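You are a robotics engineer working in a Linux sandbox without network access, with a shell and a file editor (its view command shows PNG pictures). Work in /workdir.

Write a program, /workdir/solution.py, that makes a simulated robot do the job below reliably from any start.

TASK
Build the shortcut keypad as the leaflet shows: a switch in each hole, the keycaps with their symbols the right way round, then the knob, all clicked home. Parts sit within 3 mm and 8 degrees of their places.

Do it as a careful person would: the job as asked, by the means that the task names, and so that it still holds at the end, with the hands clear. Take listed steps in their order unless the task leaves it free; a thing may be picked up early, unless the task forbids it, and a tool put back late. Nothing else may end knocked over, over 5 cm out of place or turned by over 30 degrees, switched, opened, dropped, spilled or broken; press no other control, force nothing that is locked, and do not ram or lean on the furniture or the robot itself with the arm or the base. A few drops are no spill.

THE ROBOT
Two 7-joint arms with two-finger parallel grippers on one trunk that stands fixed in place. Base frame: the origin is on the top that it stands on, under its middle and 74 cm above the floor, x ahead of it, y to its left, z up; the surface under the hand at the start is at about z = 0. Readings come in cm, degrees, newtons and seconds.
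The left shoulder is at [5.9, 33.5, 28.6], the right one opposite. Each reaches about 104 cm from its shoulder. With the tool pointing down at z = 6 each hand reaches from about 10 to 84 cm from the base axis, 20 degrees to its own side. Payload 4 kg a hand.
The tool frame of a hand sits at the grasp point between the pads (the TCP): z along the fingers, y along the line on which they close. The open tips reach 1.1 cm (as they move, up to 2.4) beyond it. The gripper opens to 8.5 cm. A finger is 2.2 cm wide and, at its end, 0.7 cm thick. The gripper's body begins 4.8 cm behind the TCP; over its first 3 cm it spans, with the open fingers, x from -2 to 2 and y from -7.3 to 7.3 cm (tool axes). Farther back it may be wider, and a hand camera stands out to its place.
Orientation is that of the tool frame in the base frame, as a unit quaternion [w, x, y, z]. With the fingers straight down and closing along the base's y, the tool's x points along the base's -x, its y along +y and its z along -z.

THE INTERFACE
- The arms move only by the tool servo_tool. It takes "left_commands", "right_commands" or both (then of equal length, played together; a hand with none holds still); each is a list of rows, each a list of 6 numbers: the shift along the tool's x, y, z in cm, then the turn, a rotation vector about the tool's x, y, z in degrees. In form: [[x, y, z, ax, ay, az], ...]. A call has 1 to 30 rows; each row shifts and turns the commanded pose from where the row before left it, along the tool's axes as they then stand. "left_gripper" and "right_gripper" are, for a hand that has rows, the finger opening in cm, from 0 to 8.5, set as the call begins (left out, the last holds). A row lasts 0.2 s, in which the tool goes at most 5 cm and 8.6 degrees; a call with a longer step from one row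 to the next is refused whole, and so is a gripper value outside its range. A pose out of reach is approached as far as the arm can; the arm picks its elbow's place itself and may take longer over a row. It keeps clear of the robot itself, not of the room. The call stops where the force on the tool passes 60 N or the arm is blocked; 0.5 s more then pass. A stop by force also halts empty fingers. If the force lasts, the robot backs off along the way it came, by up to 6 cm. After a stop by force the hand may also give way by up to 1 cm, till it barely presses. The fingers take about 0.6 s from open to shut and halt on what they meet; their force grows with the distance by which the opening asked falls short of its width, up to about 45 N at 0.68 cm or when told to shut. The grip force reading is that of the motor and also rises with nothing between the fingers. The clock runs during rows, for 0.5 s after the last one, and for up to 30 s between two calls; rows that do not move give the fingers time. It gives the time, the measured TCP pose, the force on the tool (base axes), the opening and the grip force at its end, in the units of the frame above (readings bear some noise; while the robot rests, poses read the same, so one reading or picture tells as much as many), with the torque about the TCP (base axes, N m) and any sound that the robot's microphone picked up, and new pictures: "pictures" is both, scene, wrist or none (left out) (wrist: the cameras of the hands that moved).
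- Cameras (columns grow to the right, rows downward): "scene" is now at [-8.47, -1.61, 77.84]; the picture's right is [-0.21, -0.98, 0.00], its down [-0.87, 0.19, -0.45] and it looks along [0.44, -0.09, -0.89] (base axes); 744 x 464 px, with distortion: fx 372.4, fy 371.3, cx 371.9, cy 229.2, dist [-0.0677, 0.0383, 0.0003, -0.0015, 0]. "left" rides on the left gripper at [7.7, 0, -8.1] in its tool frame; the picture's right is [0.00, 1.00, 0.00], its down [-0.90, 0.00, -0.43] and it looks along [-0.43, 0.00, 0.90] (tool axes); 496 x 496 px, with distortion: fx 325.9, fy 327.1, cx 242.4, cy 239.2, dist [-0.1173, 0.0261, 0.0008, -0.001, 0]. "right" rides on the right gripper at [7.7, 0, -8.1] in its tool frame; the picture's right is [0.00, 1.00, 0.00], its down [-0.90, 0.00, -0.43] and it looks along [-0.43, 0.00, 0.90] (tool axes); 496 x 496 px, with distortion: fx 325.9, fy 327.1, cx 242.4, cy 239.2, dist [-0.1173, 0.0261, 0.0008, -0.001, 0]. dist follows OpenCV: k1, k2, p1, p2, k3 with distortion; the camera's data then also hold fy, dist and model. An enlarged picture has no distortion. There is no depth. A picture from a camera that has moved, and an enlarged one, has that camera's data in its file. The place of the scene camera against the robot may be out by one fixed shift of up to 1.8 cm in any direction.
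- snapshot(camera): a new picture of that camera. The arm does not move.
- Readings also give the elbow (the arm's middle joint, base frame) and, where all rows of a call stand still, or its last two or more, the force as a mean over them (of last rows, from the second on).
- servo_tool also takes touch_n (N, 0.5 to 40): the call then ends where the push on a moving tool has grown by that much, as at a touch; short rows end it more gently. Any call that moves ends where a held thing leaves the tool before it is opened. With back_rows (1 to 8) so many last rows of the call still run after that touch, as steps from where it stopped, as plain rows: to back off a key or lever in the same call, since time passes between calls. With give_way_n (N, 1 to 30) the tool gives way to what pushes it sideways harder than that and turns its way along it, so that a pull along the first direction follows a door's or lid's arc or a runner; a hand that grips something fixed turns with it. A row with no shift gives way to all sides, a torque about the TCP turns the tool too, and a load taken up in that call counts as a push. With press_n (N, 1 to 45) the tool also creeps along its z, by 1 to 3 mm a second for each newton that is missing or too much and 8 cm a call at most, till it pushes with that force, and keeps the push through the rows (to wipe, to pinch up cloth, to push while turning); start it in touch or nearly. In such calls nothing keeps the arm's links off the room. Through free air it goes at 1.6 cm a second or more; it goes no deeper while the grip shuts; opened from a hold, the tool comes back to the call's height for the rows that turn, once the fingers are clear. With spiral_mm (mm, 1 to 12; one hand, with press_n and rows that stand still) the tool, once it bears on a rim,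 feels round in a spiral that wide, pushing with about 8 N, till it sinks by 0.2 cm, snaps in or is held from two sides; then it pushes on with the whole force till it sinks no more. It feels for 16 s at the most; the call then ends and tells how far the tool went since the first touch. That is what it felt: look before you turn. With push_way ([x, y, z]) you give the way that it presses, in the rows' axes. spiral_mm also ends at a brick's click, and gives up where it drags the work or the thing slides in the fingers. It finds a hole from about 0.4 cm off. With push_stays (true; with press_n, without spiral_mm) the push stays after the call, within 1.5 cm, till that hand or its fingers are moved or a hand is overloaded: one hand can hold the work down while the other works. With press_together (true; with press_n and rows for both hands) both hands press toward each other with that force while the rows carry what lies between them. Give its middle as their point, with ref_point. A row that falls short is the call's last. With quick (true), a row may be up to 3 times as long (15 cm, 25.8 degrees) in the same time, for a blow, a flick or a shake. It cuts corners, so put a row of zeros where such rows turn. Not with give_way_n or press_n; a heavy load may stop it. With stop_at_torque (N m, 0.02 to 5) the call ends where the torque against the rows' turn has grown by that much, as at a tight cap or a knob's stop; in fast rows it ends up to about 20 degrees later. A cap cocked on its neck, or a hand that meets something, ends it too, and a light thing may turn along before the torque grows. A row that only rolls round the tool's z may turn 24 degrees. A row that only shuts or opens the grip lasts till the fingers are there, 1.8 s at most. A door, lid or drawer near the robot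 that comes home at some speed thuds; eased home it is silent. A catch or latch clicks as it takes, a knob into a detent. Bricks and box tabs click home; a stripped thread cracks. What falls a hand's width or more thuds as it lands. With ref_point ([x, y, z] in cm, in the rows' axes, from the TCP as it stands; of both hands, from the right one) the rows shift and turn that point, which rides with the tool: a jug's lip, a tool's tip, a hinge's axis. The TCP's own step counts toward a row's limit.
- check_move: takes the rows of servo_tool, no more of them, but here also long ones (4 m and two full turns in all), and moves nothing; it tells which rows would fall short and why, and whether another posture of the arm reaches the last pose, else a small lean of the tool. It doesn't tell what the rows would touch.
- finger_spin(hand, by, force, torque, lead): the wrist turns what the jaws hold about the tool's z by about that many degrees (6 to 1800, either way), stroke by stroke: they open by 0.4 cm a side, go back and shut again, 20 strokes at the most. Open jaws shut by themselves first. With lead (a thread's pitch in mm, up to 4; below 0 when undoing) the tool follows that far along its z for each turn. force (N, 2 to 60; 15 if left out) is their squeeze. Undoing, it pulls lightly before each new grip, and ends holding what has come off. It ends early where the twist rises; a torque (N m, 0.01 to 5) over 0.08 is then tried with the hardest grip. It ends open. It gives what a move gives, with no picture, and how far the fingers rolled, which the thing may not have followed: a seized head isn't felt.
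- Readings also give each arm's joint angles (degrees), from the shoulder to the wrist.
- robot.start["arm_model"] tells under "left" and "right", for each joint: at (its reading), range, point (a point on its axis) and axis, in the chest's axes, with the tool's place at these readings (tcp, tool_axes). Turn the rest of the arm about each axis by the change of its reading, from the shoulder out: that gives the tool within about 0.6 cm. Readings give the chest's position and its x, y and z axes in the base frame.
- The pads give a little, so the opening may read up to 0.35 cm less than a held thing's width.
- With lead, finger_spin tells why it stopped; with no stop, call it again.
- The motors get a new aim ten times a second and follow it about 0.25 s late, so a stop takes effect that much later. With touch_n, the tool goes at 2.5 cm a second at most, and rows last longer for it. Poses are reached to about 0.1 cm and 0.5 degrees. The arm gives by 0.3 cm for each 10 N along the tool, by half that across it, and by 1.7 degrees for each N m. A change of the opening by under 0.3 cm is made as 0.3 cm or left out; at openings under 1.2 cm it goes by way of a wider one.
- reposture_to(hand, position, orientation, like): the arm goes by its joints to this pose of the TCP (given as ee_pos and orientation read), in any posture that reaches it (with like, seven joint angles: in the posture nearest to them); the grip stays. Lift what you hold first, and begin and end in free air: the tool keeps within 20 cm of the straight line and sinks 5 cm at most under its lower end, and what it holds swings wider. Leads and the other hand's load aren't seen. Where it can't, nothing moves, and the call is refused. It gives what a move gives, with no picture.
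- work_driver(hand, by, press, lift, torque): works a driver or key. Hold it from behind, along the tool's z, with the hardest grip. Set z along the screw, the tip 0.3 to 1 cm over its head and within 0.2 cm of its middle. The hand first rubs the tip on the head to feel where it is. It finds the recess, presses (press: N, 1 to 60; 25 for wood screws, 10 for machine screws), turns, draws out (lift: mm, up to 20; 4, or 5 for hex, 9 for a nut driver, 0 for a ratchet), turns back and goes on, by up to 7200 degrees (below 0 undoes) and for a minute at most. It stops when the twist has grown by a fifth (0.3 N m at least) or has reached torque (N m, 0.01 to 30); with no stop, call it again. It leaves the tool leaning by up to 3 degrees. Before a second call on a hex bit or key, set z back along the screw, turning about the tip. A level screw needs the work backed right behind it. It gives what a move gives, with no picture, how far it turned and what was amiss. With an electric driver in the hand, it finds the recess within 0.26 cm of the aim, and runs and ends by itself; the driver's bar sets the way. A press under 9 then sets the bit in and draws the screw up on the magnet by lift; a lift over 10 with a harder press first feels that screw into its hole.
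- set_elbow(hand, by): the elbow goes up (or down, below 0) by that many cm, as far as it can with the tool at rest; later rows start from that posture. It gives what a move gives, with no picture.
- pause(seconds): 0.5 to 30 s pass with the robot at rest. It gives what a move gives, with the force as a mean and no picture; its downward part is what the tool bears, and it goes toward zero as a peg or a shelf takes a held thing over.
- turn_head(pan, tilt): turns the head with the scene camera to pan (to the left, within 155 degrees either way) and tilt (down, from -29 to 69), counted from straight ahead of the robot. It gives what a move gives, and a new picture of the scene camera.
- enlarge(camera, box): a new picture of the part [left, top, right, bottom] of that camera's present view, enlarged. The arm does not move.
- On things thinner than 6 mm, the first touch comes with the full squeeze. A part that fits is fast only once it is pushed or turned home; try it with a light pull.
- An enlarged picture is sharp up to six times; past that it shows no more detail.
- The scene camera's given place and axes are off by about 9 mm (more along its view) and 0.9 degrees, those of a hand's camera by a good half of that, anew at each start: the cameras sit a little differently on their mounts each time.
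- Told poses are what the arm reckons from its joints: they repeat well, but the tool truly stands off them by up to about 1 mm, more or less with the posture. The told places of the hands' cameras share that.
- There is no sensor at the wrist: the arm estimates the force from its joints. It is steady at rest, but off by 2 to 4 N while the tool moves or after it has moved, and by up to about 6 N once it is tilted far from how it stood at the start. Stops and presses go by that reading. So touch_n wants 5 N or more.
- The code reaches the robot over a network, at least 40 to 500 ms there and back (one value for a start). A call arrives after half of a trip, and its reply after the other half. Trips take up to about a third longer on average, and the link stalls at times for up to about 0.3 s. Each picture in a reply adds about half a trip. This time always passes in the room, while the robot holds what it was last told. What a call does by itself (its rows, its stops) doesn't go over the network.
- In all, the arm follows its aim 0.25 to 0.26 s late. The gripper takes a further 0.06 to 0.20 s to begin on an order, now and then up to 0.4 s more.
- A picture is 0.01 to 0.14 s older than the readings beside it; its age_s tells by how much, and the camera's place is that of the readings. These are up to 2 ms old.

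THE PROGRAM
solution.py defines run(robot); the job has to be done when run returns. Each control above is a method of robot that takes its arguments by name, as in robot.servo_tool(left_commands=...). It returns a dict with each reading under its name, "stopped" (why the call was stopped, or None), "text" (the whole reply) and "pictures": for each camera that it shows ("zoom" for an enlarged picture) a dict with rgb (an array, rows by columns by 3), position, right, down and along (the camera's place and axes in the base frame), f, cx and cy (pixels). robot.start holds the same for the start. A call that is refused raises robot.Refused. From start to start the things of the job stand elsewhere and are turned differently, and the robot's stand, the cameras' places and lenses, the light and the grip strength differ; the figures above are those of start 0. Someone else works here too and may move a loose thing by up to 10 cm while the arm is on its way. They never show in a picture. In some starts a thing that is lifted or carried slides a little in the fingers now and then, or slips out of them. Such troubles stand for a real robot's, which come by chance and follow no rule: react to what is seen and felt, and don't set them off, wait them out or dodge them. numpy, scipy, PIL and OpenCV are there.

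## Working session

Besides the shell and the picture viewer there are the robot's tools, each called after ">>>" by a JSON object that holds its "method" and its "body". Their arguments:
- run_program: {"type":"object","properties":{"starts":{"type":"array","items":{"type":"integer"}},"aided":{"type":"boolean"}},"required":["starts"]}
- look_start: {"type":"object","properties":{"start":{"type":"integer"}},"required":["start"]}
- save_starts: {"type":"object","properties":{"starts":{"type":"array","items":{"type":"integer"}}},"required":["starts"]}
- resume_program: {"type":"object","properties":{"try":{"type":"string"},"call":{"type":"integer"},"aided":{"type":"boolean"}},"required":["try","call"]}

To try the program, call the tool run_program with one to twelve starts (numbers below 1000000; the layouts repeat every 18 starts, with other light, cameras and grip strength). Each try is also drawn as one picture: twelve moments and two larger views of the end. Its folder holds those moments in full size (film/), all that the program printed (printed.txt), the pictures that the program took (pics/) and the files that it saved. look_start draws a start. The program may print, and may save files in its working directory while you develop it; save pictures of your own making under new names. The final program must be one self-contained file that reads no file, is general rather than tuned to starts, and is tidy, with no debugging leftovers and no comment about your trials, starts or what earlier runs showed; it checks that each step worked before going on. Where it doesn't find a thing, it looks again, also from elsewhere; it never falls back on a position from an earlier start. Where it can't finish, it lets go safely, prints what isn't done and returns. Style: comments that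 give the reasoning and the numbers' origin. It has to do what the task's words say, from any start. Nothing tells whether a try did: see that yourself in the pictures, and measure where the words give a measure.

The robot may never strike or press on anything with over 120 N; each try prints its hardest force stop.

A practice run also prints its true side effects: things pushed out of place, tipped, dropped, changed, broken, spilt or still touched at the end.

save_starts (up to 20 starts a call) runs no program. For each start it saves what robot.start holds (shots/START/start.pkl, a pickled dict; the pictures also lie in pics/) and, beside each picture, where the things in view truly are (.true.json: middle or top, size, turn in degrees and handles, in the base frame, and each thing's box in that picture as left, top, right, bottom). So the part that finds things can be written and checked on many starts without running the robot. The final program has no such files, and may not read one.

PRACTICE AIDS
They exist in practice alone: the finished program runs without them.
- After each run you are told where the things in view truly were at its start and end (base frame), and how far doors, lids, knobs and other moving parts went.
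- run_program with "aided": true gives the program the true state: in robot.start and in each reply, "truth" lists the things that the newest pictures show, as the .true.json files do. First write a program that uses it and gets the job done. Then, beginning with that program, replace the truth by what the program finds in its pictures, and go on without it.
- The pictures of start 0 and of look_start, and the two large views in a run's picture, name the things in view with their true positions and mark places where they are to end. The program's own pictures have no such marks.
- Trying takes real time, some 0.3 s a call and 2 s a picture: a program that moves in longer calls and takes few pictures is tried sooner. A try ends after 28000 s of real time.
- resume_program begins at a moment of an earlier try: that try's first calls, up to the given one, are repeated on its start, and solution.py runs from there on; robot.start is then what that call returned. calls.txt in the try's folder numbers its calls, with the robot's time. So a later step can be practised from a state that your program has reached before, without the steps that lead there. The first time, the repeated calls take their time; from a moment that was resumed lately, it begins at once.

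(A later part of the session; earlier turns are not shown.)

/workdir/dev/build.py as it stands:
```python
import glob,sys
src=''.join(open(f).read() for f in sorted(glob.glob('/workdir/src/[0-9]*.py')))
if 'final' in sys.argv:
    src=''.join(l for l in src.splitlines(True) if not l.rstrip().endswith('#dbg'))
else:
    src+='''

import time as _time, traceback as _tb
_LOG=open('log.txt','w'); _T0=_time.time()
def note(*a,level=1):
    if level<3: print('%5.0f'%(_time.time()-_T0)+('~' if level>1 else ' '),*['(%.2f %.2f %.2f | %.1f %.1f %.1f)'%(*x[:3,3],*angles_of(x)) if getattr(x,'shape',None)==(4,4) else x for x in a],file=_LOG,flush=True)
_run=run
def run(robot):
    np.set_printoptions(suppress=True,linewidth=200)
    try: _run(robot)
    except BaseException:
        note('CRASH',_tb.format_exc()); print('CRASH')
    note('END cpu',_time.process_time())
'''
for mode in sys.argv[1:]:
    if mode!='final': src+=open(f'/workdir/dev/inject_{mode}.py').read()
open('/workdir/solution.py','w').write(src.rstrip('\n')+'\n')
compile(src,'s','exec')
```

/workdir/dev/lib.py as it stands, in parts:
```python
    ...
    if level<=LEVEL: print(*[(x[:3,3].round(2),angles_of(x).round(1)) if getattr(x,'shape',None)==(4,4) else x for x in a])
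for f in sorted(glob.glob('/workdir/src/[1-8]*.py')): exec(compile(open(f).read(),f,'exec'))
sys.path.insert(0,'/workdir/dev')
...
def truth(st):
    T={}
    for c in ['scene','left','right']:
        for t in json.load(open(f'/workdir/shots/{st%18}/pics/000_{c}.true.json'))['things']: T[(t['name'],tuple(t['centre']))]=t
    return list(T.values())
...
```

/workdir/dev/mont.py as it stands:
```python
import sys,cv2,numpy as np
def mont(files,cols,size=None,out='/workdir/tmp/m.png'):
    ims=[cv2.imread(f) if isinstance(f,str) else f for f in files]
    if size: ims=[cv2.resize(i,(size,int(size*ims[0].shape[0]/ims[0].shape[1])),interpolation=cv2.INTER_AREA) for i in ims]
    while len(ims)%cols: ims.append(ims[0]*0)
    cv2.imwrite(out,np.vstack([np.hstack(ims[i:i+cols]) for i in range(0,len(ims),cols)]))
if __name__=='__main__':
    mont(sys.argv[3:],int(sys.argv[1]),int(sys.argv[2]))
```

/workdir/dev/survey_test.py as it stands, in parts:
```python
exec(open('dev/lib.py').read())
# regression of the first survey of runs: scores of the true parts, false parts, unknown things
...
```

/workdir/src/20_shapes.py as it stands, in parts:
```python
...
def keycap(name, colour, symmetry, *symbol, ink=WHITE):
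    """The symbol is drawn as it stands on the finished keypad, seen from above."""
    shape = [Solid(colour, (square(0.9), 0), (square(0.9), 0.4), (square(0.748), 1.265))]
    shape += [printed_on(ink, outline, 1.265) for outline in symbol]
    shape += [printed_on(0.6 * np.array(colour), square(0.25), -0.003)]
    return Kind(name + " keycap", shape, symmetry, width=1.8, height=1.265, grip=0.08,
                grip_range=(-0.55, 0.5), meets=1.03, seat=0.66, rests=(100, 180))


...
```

```bash
cd /workdir; grep -h "SWING\|TIPPED\|LOST\|CRASH\|TROUBLE\|END\|FLIP" runs/034_*/log.txt | cut -c1-160
```

```text
  169  TIPPED switch from 0 (79, 0.87, array([ 0., -0., -0.]))
  202  SWING 1 switch from 79 tilts -40 40 -> (0, 0.85, array([-0.1, -0.1,  0. ]))
  233  TIPPED switch from 0 (79, 0.86, array([ 0. , -0.1,  0.1]))
  265  SWING 3 switch from 79 tilts -40 40 -> (0, 0.86, array([-0.2, -0.1,  0.1]))
  293  TIPPED switch from 0 (101, 0.9, array([-0.2,  0.3, -0.1]))
  323  TIPPED switch from 101 (180, 0.81, array([-0.1, -0.2, -0.1]))
  359  SWING 6 switch from 180 tilts -40 40 -> (100, 0.9, array([-0.1,  0.3,  0. ]))
  400  SWING 7 switch from 102 tilts 40 -40 -> (0, 0.83, array([ 0.1, -0.2, -0.1]))
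  432  TIPPED switch from 0 (78, 0.9, array([ 0. , -0.1,  0.1]))
  466  SWING 9 switch from 78 tilts 40 -40 -> (0, 0.86, array([0.1, 0. , 0. ]))
  504  TIPPED switch from 0 (78, 0.92, array([ 0.1,  0.2, -0. ]))
  536  SWING 11 switch from 78 tilts 40 -40 -> (0, 0.86, array([-0.1,  0.1, -0. ]))
  570  TIPPED switch from 0 (102, 0.93, array([-0. ,  0.3, -0.1]))
  606  SWING 13 switch from 102 tilts 40 -40 -> (0, 0.85, array([ 0.1, -0. , -0.1]))
  638  TIPPED switch from 0 (79, 0.89, array([-0.1, -0.1,  0. ]))
  671  TIPPED switch from 79 (101, 0.87, array([-0.4, -0.8, -0.1]))
  700  SWING 16 switch from 101 tilts 40 -40 -> (0, 0.83, array([ 0.1, -0.2, -0.2]))
  731  TIPPED switch from 0 (79, 0.87, array([-0.3,  0.1, -0. ]))
  760  SWING 18 switch from 78 tilts -40 40 -> (0, 0.84, array([0. , 0.1, 0. ]))
  785  TIPPED switch from 0 (79, 0.87, array([0. , 0.2, 0. ]))
  811  SWING 20 switch from 78 tilts -40 40 -> (0, 0.82, array([0. , 0.1, 0.1]))
  839  TIPPED switch from 0 (80, 0.83, array([-0.1,  0. ,  0.1]))
  870  SWING 22 switch from 79 tilts -40 40 -> (0, 0.83, array([-0.1, -0. ,  0. ]))
  904  TIPPED switch from 0 (79, 0.85, array([-0.2,  0.1, -0. ]))
  904  TROUBLE AttributeError("'NoneType' object has no attribute 'arm'")
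  937  SWING 25 switch from 79 tilts -40 40 -> (0, 0.85, array([0.1, 0. , 0.1]))
  971  TIPPED switch from 0 (100, 0.86, array([-0.1, -0.3, -0. ]))
 1001  SWING 27 switch from 101 tilts -40 40 -> (0, 0.85, array([ 0. ,  0.1, -0.1]))
 1035  TIPPED switch from 0 (101, 0.84, array([-0.3, -0.2, -0.1]))
 1066  SWING 29 switch from 100 tilts -40 40 -> (0, 0.84, array([ 0.1,  0.1, -0.1]))
 1104  TIPPED blue keycap from 0 (98, 0.77, array([-0. ,  0.1, -0.1]))
 1136  SWING 31 blue keycap from 96 tilts -40 40 -> (0, 0.9, array([-0.1, -0. , -0.3]))
 1168  TIPPED blue keycap from 0 (96, 0.81, array([ 0.1,  0.1, -0.1]))
 1215  TIPPED blue keycap from 96 (180, 0.86, array([ 0.1, -0.3,  0.1]))
 1252  SWING 34 blue keycap from 180 tilts -40 40 -> (96, 0.89, array([-0. , -0.2,  0.1]))
 1291  SWING 35 blue keycap from 95 tilts 40 -40 -> (0, 0.92, array([-0.2,  0.1, -0.3]))
 1326  TIPPED blue keycap from 0 (96, 0.93, array([-0. ,  0. , -0.1]))
 1366  SWING 37 blue keycap from 95 tilts 40 -40 -> (0, 0.91, array([-0.1, -0. , -0.3]))
 1395  TIPPED knob from 0 (90, 0.89, array([ 0.2,  0.4, -0.2]))
 1429  SWING 39 knob from 90 tilts -40 40 -> (0, 0.94, array([-0.1,  0.1, -0.1]))
 1462  TIPPED knob from 0 (90, 0.89, array([ 0.2, -0.1, -0.2]))
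 1494  SWING 41 knob from 90 tilts -40 40 -> (0, 0.93, array([-0.1,  0. , -0. ]))
 1526  TIPPED knob from 0 (90, 0.9, array([ 0.2,  0. , -0.2]))
 1575  TIPPED knob from 90 (179, 0.91, array([-0.1,  0. , -0.3]))
 1580  END cpu 144.41520113
  183  TIPPED switch from 0 (101, 0.9, array([ 0.1, -0.3, -0.1]))
  221  SWING 1 switch from 101 tilts 40 -40 -> (0, 0.83, array([ 0.1,  0.3, -0.2]))
  253  TIPPED switch from 0 (78, 0.85, array([-0.1,  0. ,  0. ]))
  284  SWING 3 switch from 78 tilts 40 -40 -> (0, 0.89, array([ 0.2, -0.5, -0.1]))
  319  TIPPED switch from 0 (80, 0.84, array([-0.1, -0.1, -0.1]))
  358  TIPPED switch from 80 (100, 0.83, array([-0.8,  0.1, -0.1]))
  400  SWING 6 switch from 100 tilts -40 40 -> (0, 0.85, array([-0.2,  0.1, -0.2]))
  435  TIPPED switch from 0 (79, 0.87, array([-0.1, -0.1,  0. ]))
  472  SWING 8 switch from 78 tilts 40 -40 -> (0, 0.85, array([0. , 0.1, 0. ]))
  507  TIPPED switch from 0 (79, 0.86, array([-0. , -0.1,  0. ]))
  540  SWING 10 switch from 80 tilts -40 40 -> (0, 0.82, array([-0.1, -0. ,  0.1]))
  572  TIPPED switch from 0 (80, 0.87, array([ 0.1, -0. ,  0. ]))
  607  SWING 12 switch from 80 tilts -40 40 -> (0, 0.83, array([0.1, 0.1, 0.1]))
  640  TIPPED switch from 0 (78, 0.85, array([-0. , -0.2,  0. ]))
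  673  TIPPED switch from 78 (100, 0.84, array([ 0.1, -0.9, -0.2]))
  706  SWING 15 switch from 101 tilts -40 40 -> (0, 0.82, array([-0.2, -0.3, -0.2]))
  737  TIPPED switch from 0 (78, 0.91, array([-0.1,  0.2,  0.1]))
  767  SWING 17 switch from 78 tilts 40 -40 -> (0, 0.81, array([-0.1, -0. , -0.1]))
  797  TIPPED switch from 0 (79, 0.9, array([-0.1,  0.1, -0. ]))
  825  SWING 19 switch from 78 tilts 40 -40 -> (0, 0.83, array([ 0.1,  0.1, -0. ]))
  852  TIPPED switch from 0 (79, 0.9, array([0. , 0. , 0.1]))
  882  SWING 21 switch from 79 tilts 40 -40 -> (0, 0.83, array([ 0.1, -0. ,  0. ]))
  912  TIPPED switch from 0 (79, 0.85, array([-0. ,  0.1,  0. ]))
  940  TIPPED switch from 79 (99, 0.83, array([ 0.5, -0.7, -0.2]))
  974  SWING 24 switch from 101 tilts -40 40 -> (0, 0.83, array([-0.1, -0.4, -0.2]))
 1007  TIPPED switch from 0 (78, 0.89, array([-0. ,  0. ,  0.1]))
 1041  SWING 26 switch from 78 tilts 40 -40 -> (0, 0.82, array([-0. , -0.1, -0. ]))
 1073  TIPPED switch from 0 (79, 0.87, array([-0. ,  0.1, -0.1]))
 1108  SWING 28 switch from 78 tilts 40 -40 -> (0, 0.83, array([-0.2,  0. , -0. ]))
 1141  TIPPED switch from 0 (78, 0.9, array([0.1, 0.1, 0. ]))
 1179  TIPPED blue keycap from 0 (96, 0.88, array([-0.1,  0. , -0.2]))
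 1223  TIPPED blue keycap from 96 (179, 0.85, array([-0.1, -0.1, -0. ]))
 1223  FLIPPED right [38.8, 46.7, -29.6, 85.0, -153.9, -55.2, 98.1]
 1269  SWING 32 blue keycap from 179 tilts 40 -40 -> (96, 0.88, array([-0. ,  0.2,  0.1]))
 1315  SWING 33 blue keycap from 97 tilts -40 40 -> (0, 0.92, array([ 0.1, -0.2, -0.2]))
 1347  TIPPED blue keycap from 0 (97, 0.88, array([ 0.1, -0.1, -0.1]))
 1383  SWING 35 blue keycap from 97 tilts -40 40 -> (0, 0.91, array([ 0. , -0.1, -0.4]))
 1415  TIPPED blue keycap from 0 (97, 0.87, array([ 0.1, -0.1, -0.1]))
 1451  SWING 37 blue keycap from 98 tilts -40 40 -> (0, 0.92, array([ 0.2, -0.1, -0.3]))
 1483  TIPPED knob from 0 (91, 0.75, array([-0.1,  0.2, -0.1]))
 1519  SWING 39 knob from 91 tilts -40 40 -> (0, 0.9, array([-0. , -0.2, -0.1]))
 1550  TIPPED knob from 0 (91, 0.71, array([ 0.2,  0.3, -0.2]))
 1599  TIPPED knob from 91 (180, 0.92, array([ 0. ,  0.1, -0.3]))
 1640  SWING 42 knob from 179 tilts 40 -40 -> (90, 0.9, array([ 0. , -0.3, -0.2]))
 1688  SWING 43 knob from 90 tilts 40 -40 -> (0, 0.94, array([0.1, 0. , 0. ]))
 1692  END cpu 142.95611051
```

```bash
cd /workdir && sed -i 's/rests=(100, 180))/rests=(96, 180))/' src/20_shapes.py && ls runs/*/log.txt | cut -d/ -f2 | tr '\n' ' '; R=$(for s in $(seq 0 17); do for r in $(ls -d runs/02[1-9]_start* runs/030_start* | sort -r); do n=${r##*start}; if [ $((n%18)) = $s ] && [ -f $r/log.txt ] && grep -q "calibrate scene" $r/log.txt; then echo $r; break; fi; done; done); echo; echo $R; echo $R > tmp/R.txt; timeout 550 python dev/survey_test.py $R
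```

```text
004_start0 005_start0 006_start0 007_start0 008_start0 009_start0 009_start1 010_start0 010_start1 012_start0 013_start2 014_start0 014_start1 014_start2 014_start3 015_start1 016_start1 016_start4 016_start5 016_start6 017_start1 017_start4 017_start7 017_start8 018_start10 018_start11 018_start12 018_start7 018_start8 018_start9 019_start11 020_start13 020_start14 020_start15 020_start16 020_start17 020_start29 021_start18 021_start19 021_start22 021_start23 021_start25 021_start26 022_start19 022_start8 023_start26 023_start8 024_start11 024_start15 024_start2 024_start9 025_start10 025_start15 026_start20 026_start21 026_start24 026_start27 026_start28 026_start30 026_start37 026_start47 027_start14 027_start4 028_start11 028_start2 028_start8 028_start9 030_start11 030_start5 033_start1 033_start13 034_start1 034_start13 
runs/021_start18 runs/026_start37 runs/028_start2 runs/026_start21 runs/027_start4 runs/030_start5 runs/026_start24 runs/021_start25 runs/028_start8 runs/028_start9 runs/026_start28 runs/030_start11 runs/026_start30 runs/027_start14 runs/025_start15
runs/021_start18 19 of 15 low [('swi', 0.78), ('swi', 0.81), ('swi', 0.87), ('swi', 0.88)] false [] unknown 17 9 s
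runs/026_start37 19 of 15 low [('swi', 0.8), ('swi', 0.83), ('swi', 0.85), ('swi', 0.88)] false [] unknown 4 9 s
runs/028_start2 19 of 15 low [('swi', 0.84), ('whi', 0.85), ('swi', 0.86), ('swi', 0.87)] false [] unknown 5 8 s
runs/026_start21 18 of 15 low [('swi', 0.8), ('swi', 0.85), ('swi', 0.85), ('swi', 0.86)] false [] unknown 4 8 s
runs/027_start4 19 of 15 low [('swi', 0.79), ('swi', 0.81), ('swi', 0.84), ('swi', 0.85)] false [] unknown 10 10 s
runs/030_start5 19 of 15 low [('swi', 0.83), ('swi', 0.85), ('swi', 0.85), ('swi', 0.87)] false [] unknown 9 10 s
runs/026_start24 19 of 15 low [('swi', 0.83), ('swi', 0.83), ('swi', 0.87), ('swi', 0.88)] false [] unknown 5 9 s
runs/021_start25 19 of 15 low [('swi', 0.83), ('swi', 0.85), ('red', 0.85), ('swi', 0.85)] false [('yellow keycap', array([61., -0.]), 0.87), ('white keycap', array([63., -8.]), 0.86), ('red keycap', array([ 73., -10.]), 0.85), ('green keycap', array([ 60., -25.]), 0.89)] unknown 12 9 s
runs/028_start8 19 of 15 low [('swi', 0.77), ('swi', 0.78), ('swi', 0.87), ('swi', 0.87)] false [] unknown 2 8 s
runs/028_start9 19 of 15 low [('swi', 0.73), ('swi', 0.82), ('swi', 0.83), ('whi', 0.84)] false [] unknown 3 9 s
runs/026_start28 19 of 15 low [('swi', 0.8), ('swi', 0.84), ('swi', 0.86), ('swi', 0.86)] false [] unknown 4 9 s
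runs/030_start11 19 of 15 low [('swi', 0.79), ('swi', 0.81), ('swi', 0.84), ('swi', 0.88)] false [] unknown 9 9 s
runs/026_start30 19 of 15 low [('swi', 0.82), ('swi', 0.84), ('swi', 0.85), ('whi', 0.85)] false [] unknown 6 9 s
runs/027_start14 19 of 15 low [('swi', 0.79), ('swi', 0.81), ('swi', 0.83), ('yel', 0.84)] false [] unknown 5 8 s
runs/025_start15 19 of 15 low [('swi', 0.84), ('swi', 0.84), ('swi', 0.86), ('swi', 0.86)] false [] unknown 5 8 s
```

```bash
cd /workdir && sed "s#/workdir/src/#/workdir/tmp/src_final_1/#" dev/lib.py > tmp/lib_old.py && sed "s#dev/lib.py#tmp/lib_old.py#" dev/survey_test.py > tmp/survey_old.py && python tmp/survey_old.py $(cat tmp/R.txt); grep -h "survey" runs/026_start21/log.txt runs/021_start25/log.txt | head -3 | cut -c1-900; python - <<'EOF'
exec(open('dev/lib.py').read())
print([(t['name'],t['centre']) for t in truth(25) if 'cap' in t['name']])
EOF
```

```text
runs/021_start18 19 of 15 low [('swi', 0.78), ('swi', 0.81), ('swi', 0.87), ('swi', 0.88)] false [] unknown 17 10 s
runs/026_start37 19 of 15 low [('swi', 0.8), ('swi', 0.83), ('swi', 0.85), ('swi', 0.88)] false [] unknown 5 9 s
runs/028_start2 19 of 15 low [('swi', 0.84), ('whi', 0.86), ('swi', 0.86), ('swi', 0.87)] false [] unknown 5 8 s
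runs/026_start21 18 of 15 low [('swi', 0.8), ('swi', 0.85), ('swi', 0.85), ('swi', 0.86)] false [] unknown 4 8 s
runs/027_start4 19 of 15 low [('swi', 0.79), ('swi', 0.81), ('swi', 0.84), ('swi', 0.85)] false [] unknown 10 11 s
runs/030_start5 19 of 15 low [('swi', 0.83), ('swi', 0.85), ('swi', 0.85), ('swi', 0.87)] false [] unknown 8 11 s
runs/026_start24 19 of 15 low [('swi', 0.83), ('swi', 0.83), ('swi', 0.87), ('swi', 0.88)] false [] unknown 5 10 s
runs/021_start25 19 of 15 low [('red', 0.83), ('swi', 0.83), ('swi', 0.85), ('swi', 0.85)] false [('yellow keycap', array([61., -0.]), 0.86), ('white keycap', array([63., -8.]), 0.85), ('red keycap', array([ 73., -10.]), 0.83), ('green keycap', array([ 60., -25.]), 0.9)] unknown 12 10 s
runs/028_start8 19 of 15 low [('swi', 0.77), ('swi', 0.78), ('swi', 0.87), ('swi', 0.87)] false [] unknown 2 9 s
runs/028_start9 19 of 15 low [('swi', 0.73), ('swi', 0.82), ('swi', 0.83), ('whi', 0.84)] false [] unknown 3 9 s
runs/026_start28 19 of 15 low [('swi', 0.8), ('swi', 0.84), ('swi', 0.85), ('swi', 0.86)] false [] unknown 4 9 s
runs/030_start11 19 of 15 low [('swi', 0.79), ('swi', 0.81), ('swi', 0.84), ('swi', 0.88)] false [] unknown 9 10 s
runs/026_start30 19 of 15 low [('swi', 0.82), ('swi', 0.84), ('swi', 0.85), ('whi', 0.86)] false [] unknown 6 9 s
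runs/027_start14 19 of 15 low [('swi', 0.79), ('swi', 0.81), ('swi', 0.83), ('yel', 0.83)] false [] unknown 5 9 s
runs/025_start15 19 of 15 low [('swi', 0.84), ('swi', 0.84), ('swi', 0.86), ('swi', 0.86)] false [] unknown 5 9 s
  188  survey [('red', [63, -13], 0.94, 0), ('bla', [61, -4], 0.94, 0), ('ora', [60, 3], 0.93, 0), ('pur', [69, -7], 0.93, 0), ('whi', [79, 2], 0.93, 0), ('tea', [66, 1], 0.91, 0), ('swi', [62, 12], 0.87, 0), ('gre', [63, -19], 0.92, 0), ('kno', [43, 1], 0.94, 0), ('blu', [52, -13], 0.91, 0), ('yel', [55, -7], 0.9, 0), ('swi', [48, 5], 0.88, 0), ('swi', [34, 14], 0.87, 0), ('swi', [44, 10], 0.86, 0), ('swi', [29, 2], 0.85, 0), ('swi', [31, -22], 0.8, 0), ('swi', [22, -2], 0.88, 0), ('swi', [25, 11], 0.85, 0)]
  567  survey [('bla', [61, -4], 0.94, 0), ('red', [63, -13], 0.93, 0), ('pur', [69, -7], 0.92, 0), ('tea', [66, 1], 0.92, 0), ('ora', [60, 3], 0.92, 0), ('whi', [79, 2], 0.92, 0), ('gre', [63, -19], 0.93, 0), ('kno', [43, 1], 0.95, 0), ('blu', [52, -13], 0.91, 0), ('yel', [55, -7], 0.91, 0)]
  591  survey [('red', [63, -13], 0.94, 0), ('ora', [60, 3], 0.92, 0), ('bla', [62, -4], 0.91, 0), ('whi', [79, 1], 0.91, 0), ('pur', [70, -7], 0.91, 0), ('tea', [66, 1], 0.9, 0), ('gre', [63, -20], 0.91, 0), ('kno', [43, 1], 0.97, 0), ('yel', [55, -7], 0.9, 0), ('blu', [52, -13], 0.9, 0), ('swi', [56, -18], 0.86, 0)]
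[('red keycap', [70.9, -10.7, 0.6]), ('green keycap', [59.1, -24.6, 0.6]), ('yellow keycap', [59.4, -0.4, 0.6]), ('black keycap', [41.4, -4.2, 0.6]), ('blue keycap', [41.9, -8.1, 0.6]), ('white keycap', [61.9, -8.0, 0.6])]
```

```bash
cd /workdir && python dev/build.py final && cp solution.py tmp/final_2.py && rm -rf tmp/src_final_2 && cp -r src tmp/src_final_2 && diff tmp/final_1.py solution.py; grep -c "note(\|dbg" solution.py; awk 'length>101' solution.py | wc -l; python -m pyflakes solution.py 2>/dev/null; python -c "
for s in (20006,21007,22004,23003,24002,25001,26008,27005,28006,29010,30002,31014): print(s,s%18,end='; ')"; df -h /workdir | tail -1
```

```text
216c216
<                 grip_range=(-0.55, 0.5), meets=1.03, seat=0.66, rests=(100, 180))
---
>                 grip_range=(-0.55, 0.5), meets=1.03, seat=0.66, rests=(96, 180))
243c243
<     rests=(79, 99, 137, 180))
---
>     rests=(79, 99, 116, 137, 180))
812c812
<     """A view from above, in cells of 0.1 cm, with the small things wiped out."""
---
>     """A view from above, in cells of about 0.1 cm, with the small things wiped out."""
836,837c836,839
<     step = 0.1
<     grid = plane_grid(frame(around), half + 3, half + 3, step)
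---
>     # Seen at a slant, a part covers more ground, and the cells have to grow with it.
>     slant = np.linalg.norm(view.eye - around) / (view.eye[2] - around[2])
>     step = 0.1 * np.clip(slant / 1.4, 1, 2)
>     grid = plane_grid(frame(around), half + 30 * step, half + 30 * step, step)
885,886c887,890
<             postures = on_the_bench(tipped, tipped.rests)
<             options += refined(recognise(view, point, ground, tipped, postures), TIPPED)
---
>             # A blank face fits at every turn, and would crowd out the other ways to lie.
>             for rest in tipped.rests:
>                 postures = on_the_bench(tipped, [rest])
>                 options += refined(recognise(view, point, ground, tipped, postures), TIPPED)
1555,1556c1559,1560
< def tips_at(place, tilt):
<     """The tool's pose with its fingertips at the place. Tilted tips reach 0.55 cm past it, so
---
> def tips_at(place, tilt, past=0.55):
>     """The tool's pose with its fingertips at the place. Tilted tips reach so many cm past it, so
1558c1562
<     past = np.clip(tilt / 36, -0.55, 0.55)
---
>     past = np.clip(tilt / 36, -past, past)
1562c1566
< def grip_pose(part, yaw, tilt):
---
> def grip_pose(part, yaw, tilt, past=0.55):
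1566c1570
<     return foot @ tips_at((0, 0, height), tilt)
---
>     return foot @ tips_at((0, 0, height), tilt, past)
1572,1573c1576,1578
<     A part that has tipped over is swung back by up to 90 degrees. At a tilt of -40 the camera
<     is still 1.5 cm over the bench.
---
>     A part that has tipped over is swung back by 80 degrees; at a tilt of -40 the camera is still
>     1.5 cm over the bench. It is held near the tips, so that it comes down on the bench together
>     with their other corner: let fall by half a centimetre, it would tumble.
1581,1583c1586,1587
<     other = min(lean, 90) - 40
<     return [(grip_pose(part, yaw + turn, tilt), last)
<             for yaw in yaws for turn, tilt, last in ((0, other, -40), (180, -40, other))]
---
>     return [(grip_pose(part, yaw + turn, tilt, past=0.3), -tilt)
>             for yaw in yaws for turn, tilt in ((0, 40), (180, -40))]
0
1
20006 8; 21007 1; 22004 8; 23003 17; 24002 8; 25001 17; 26008 16; 27005 5; 28006 16; 29010 12; 30002 14; 31014 0; /dev/vda        252G  5.3G   76G   7% /
```

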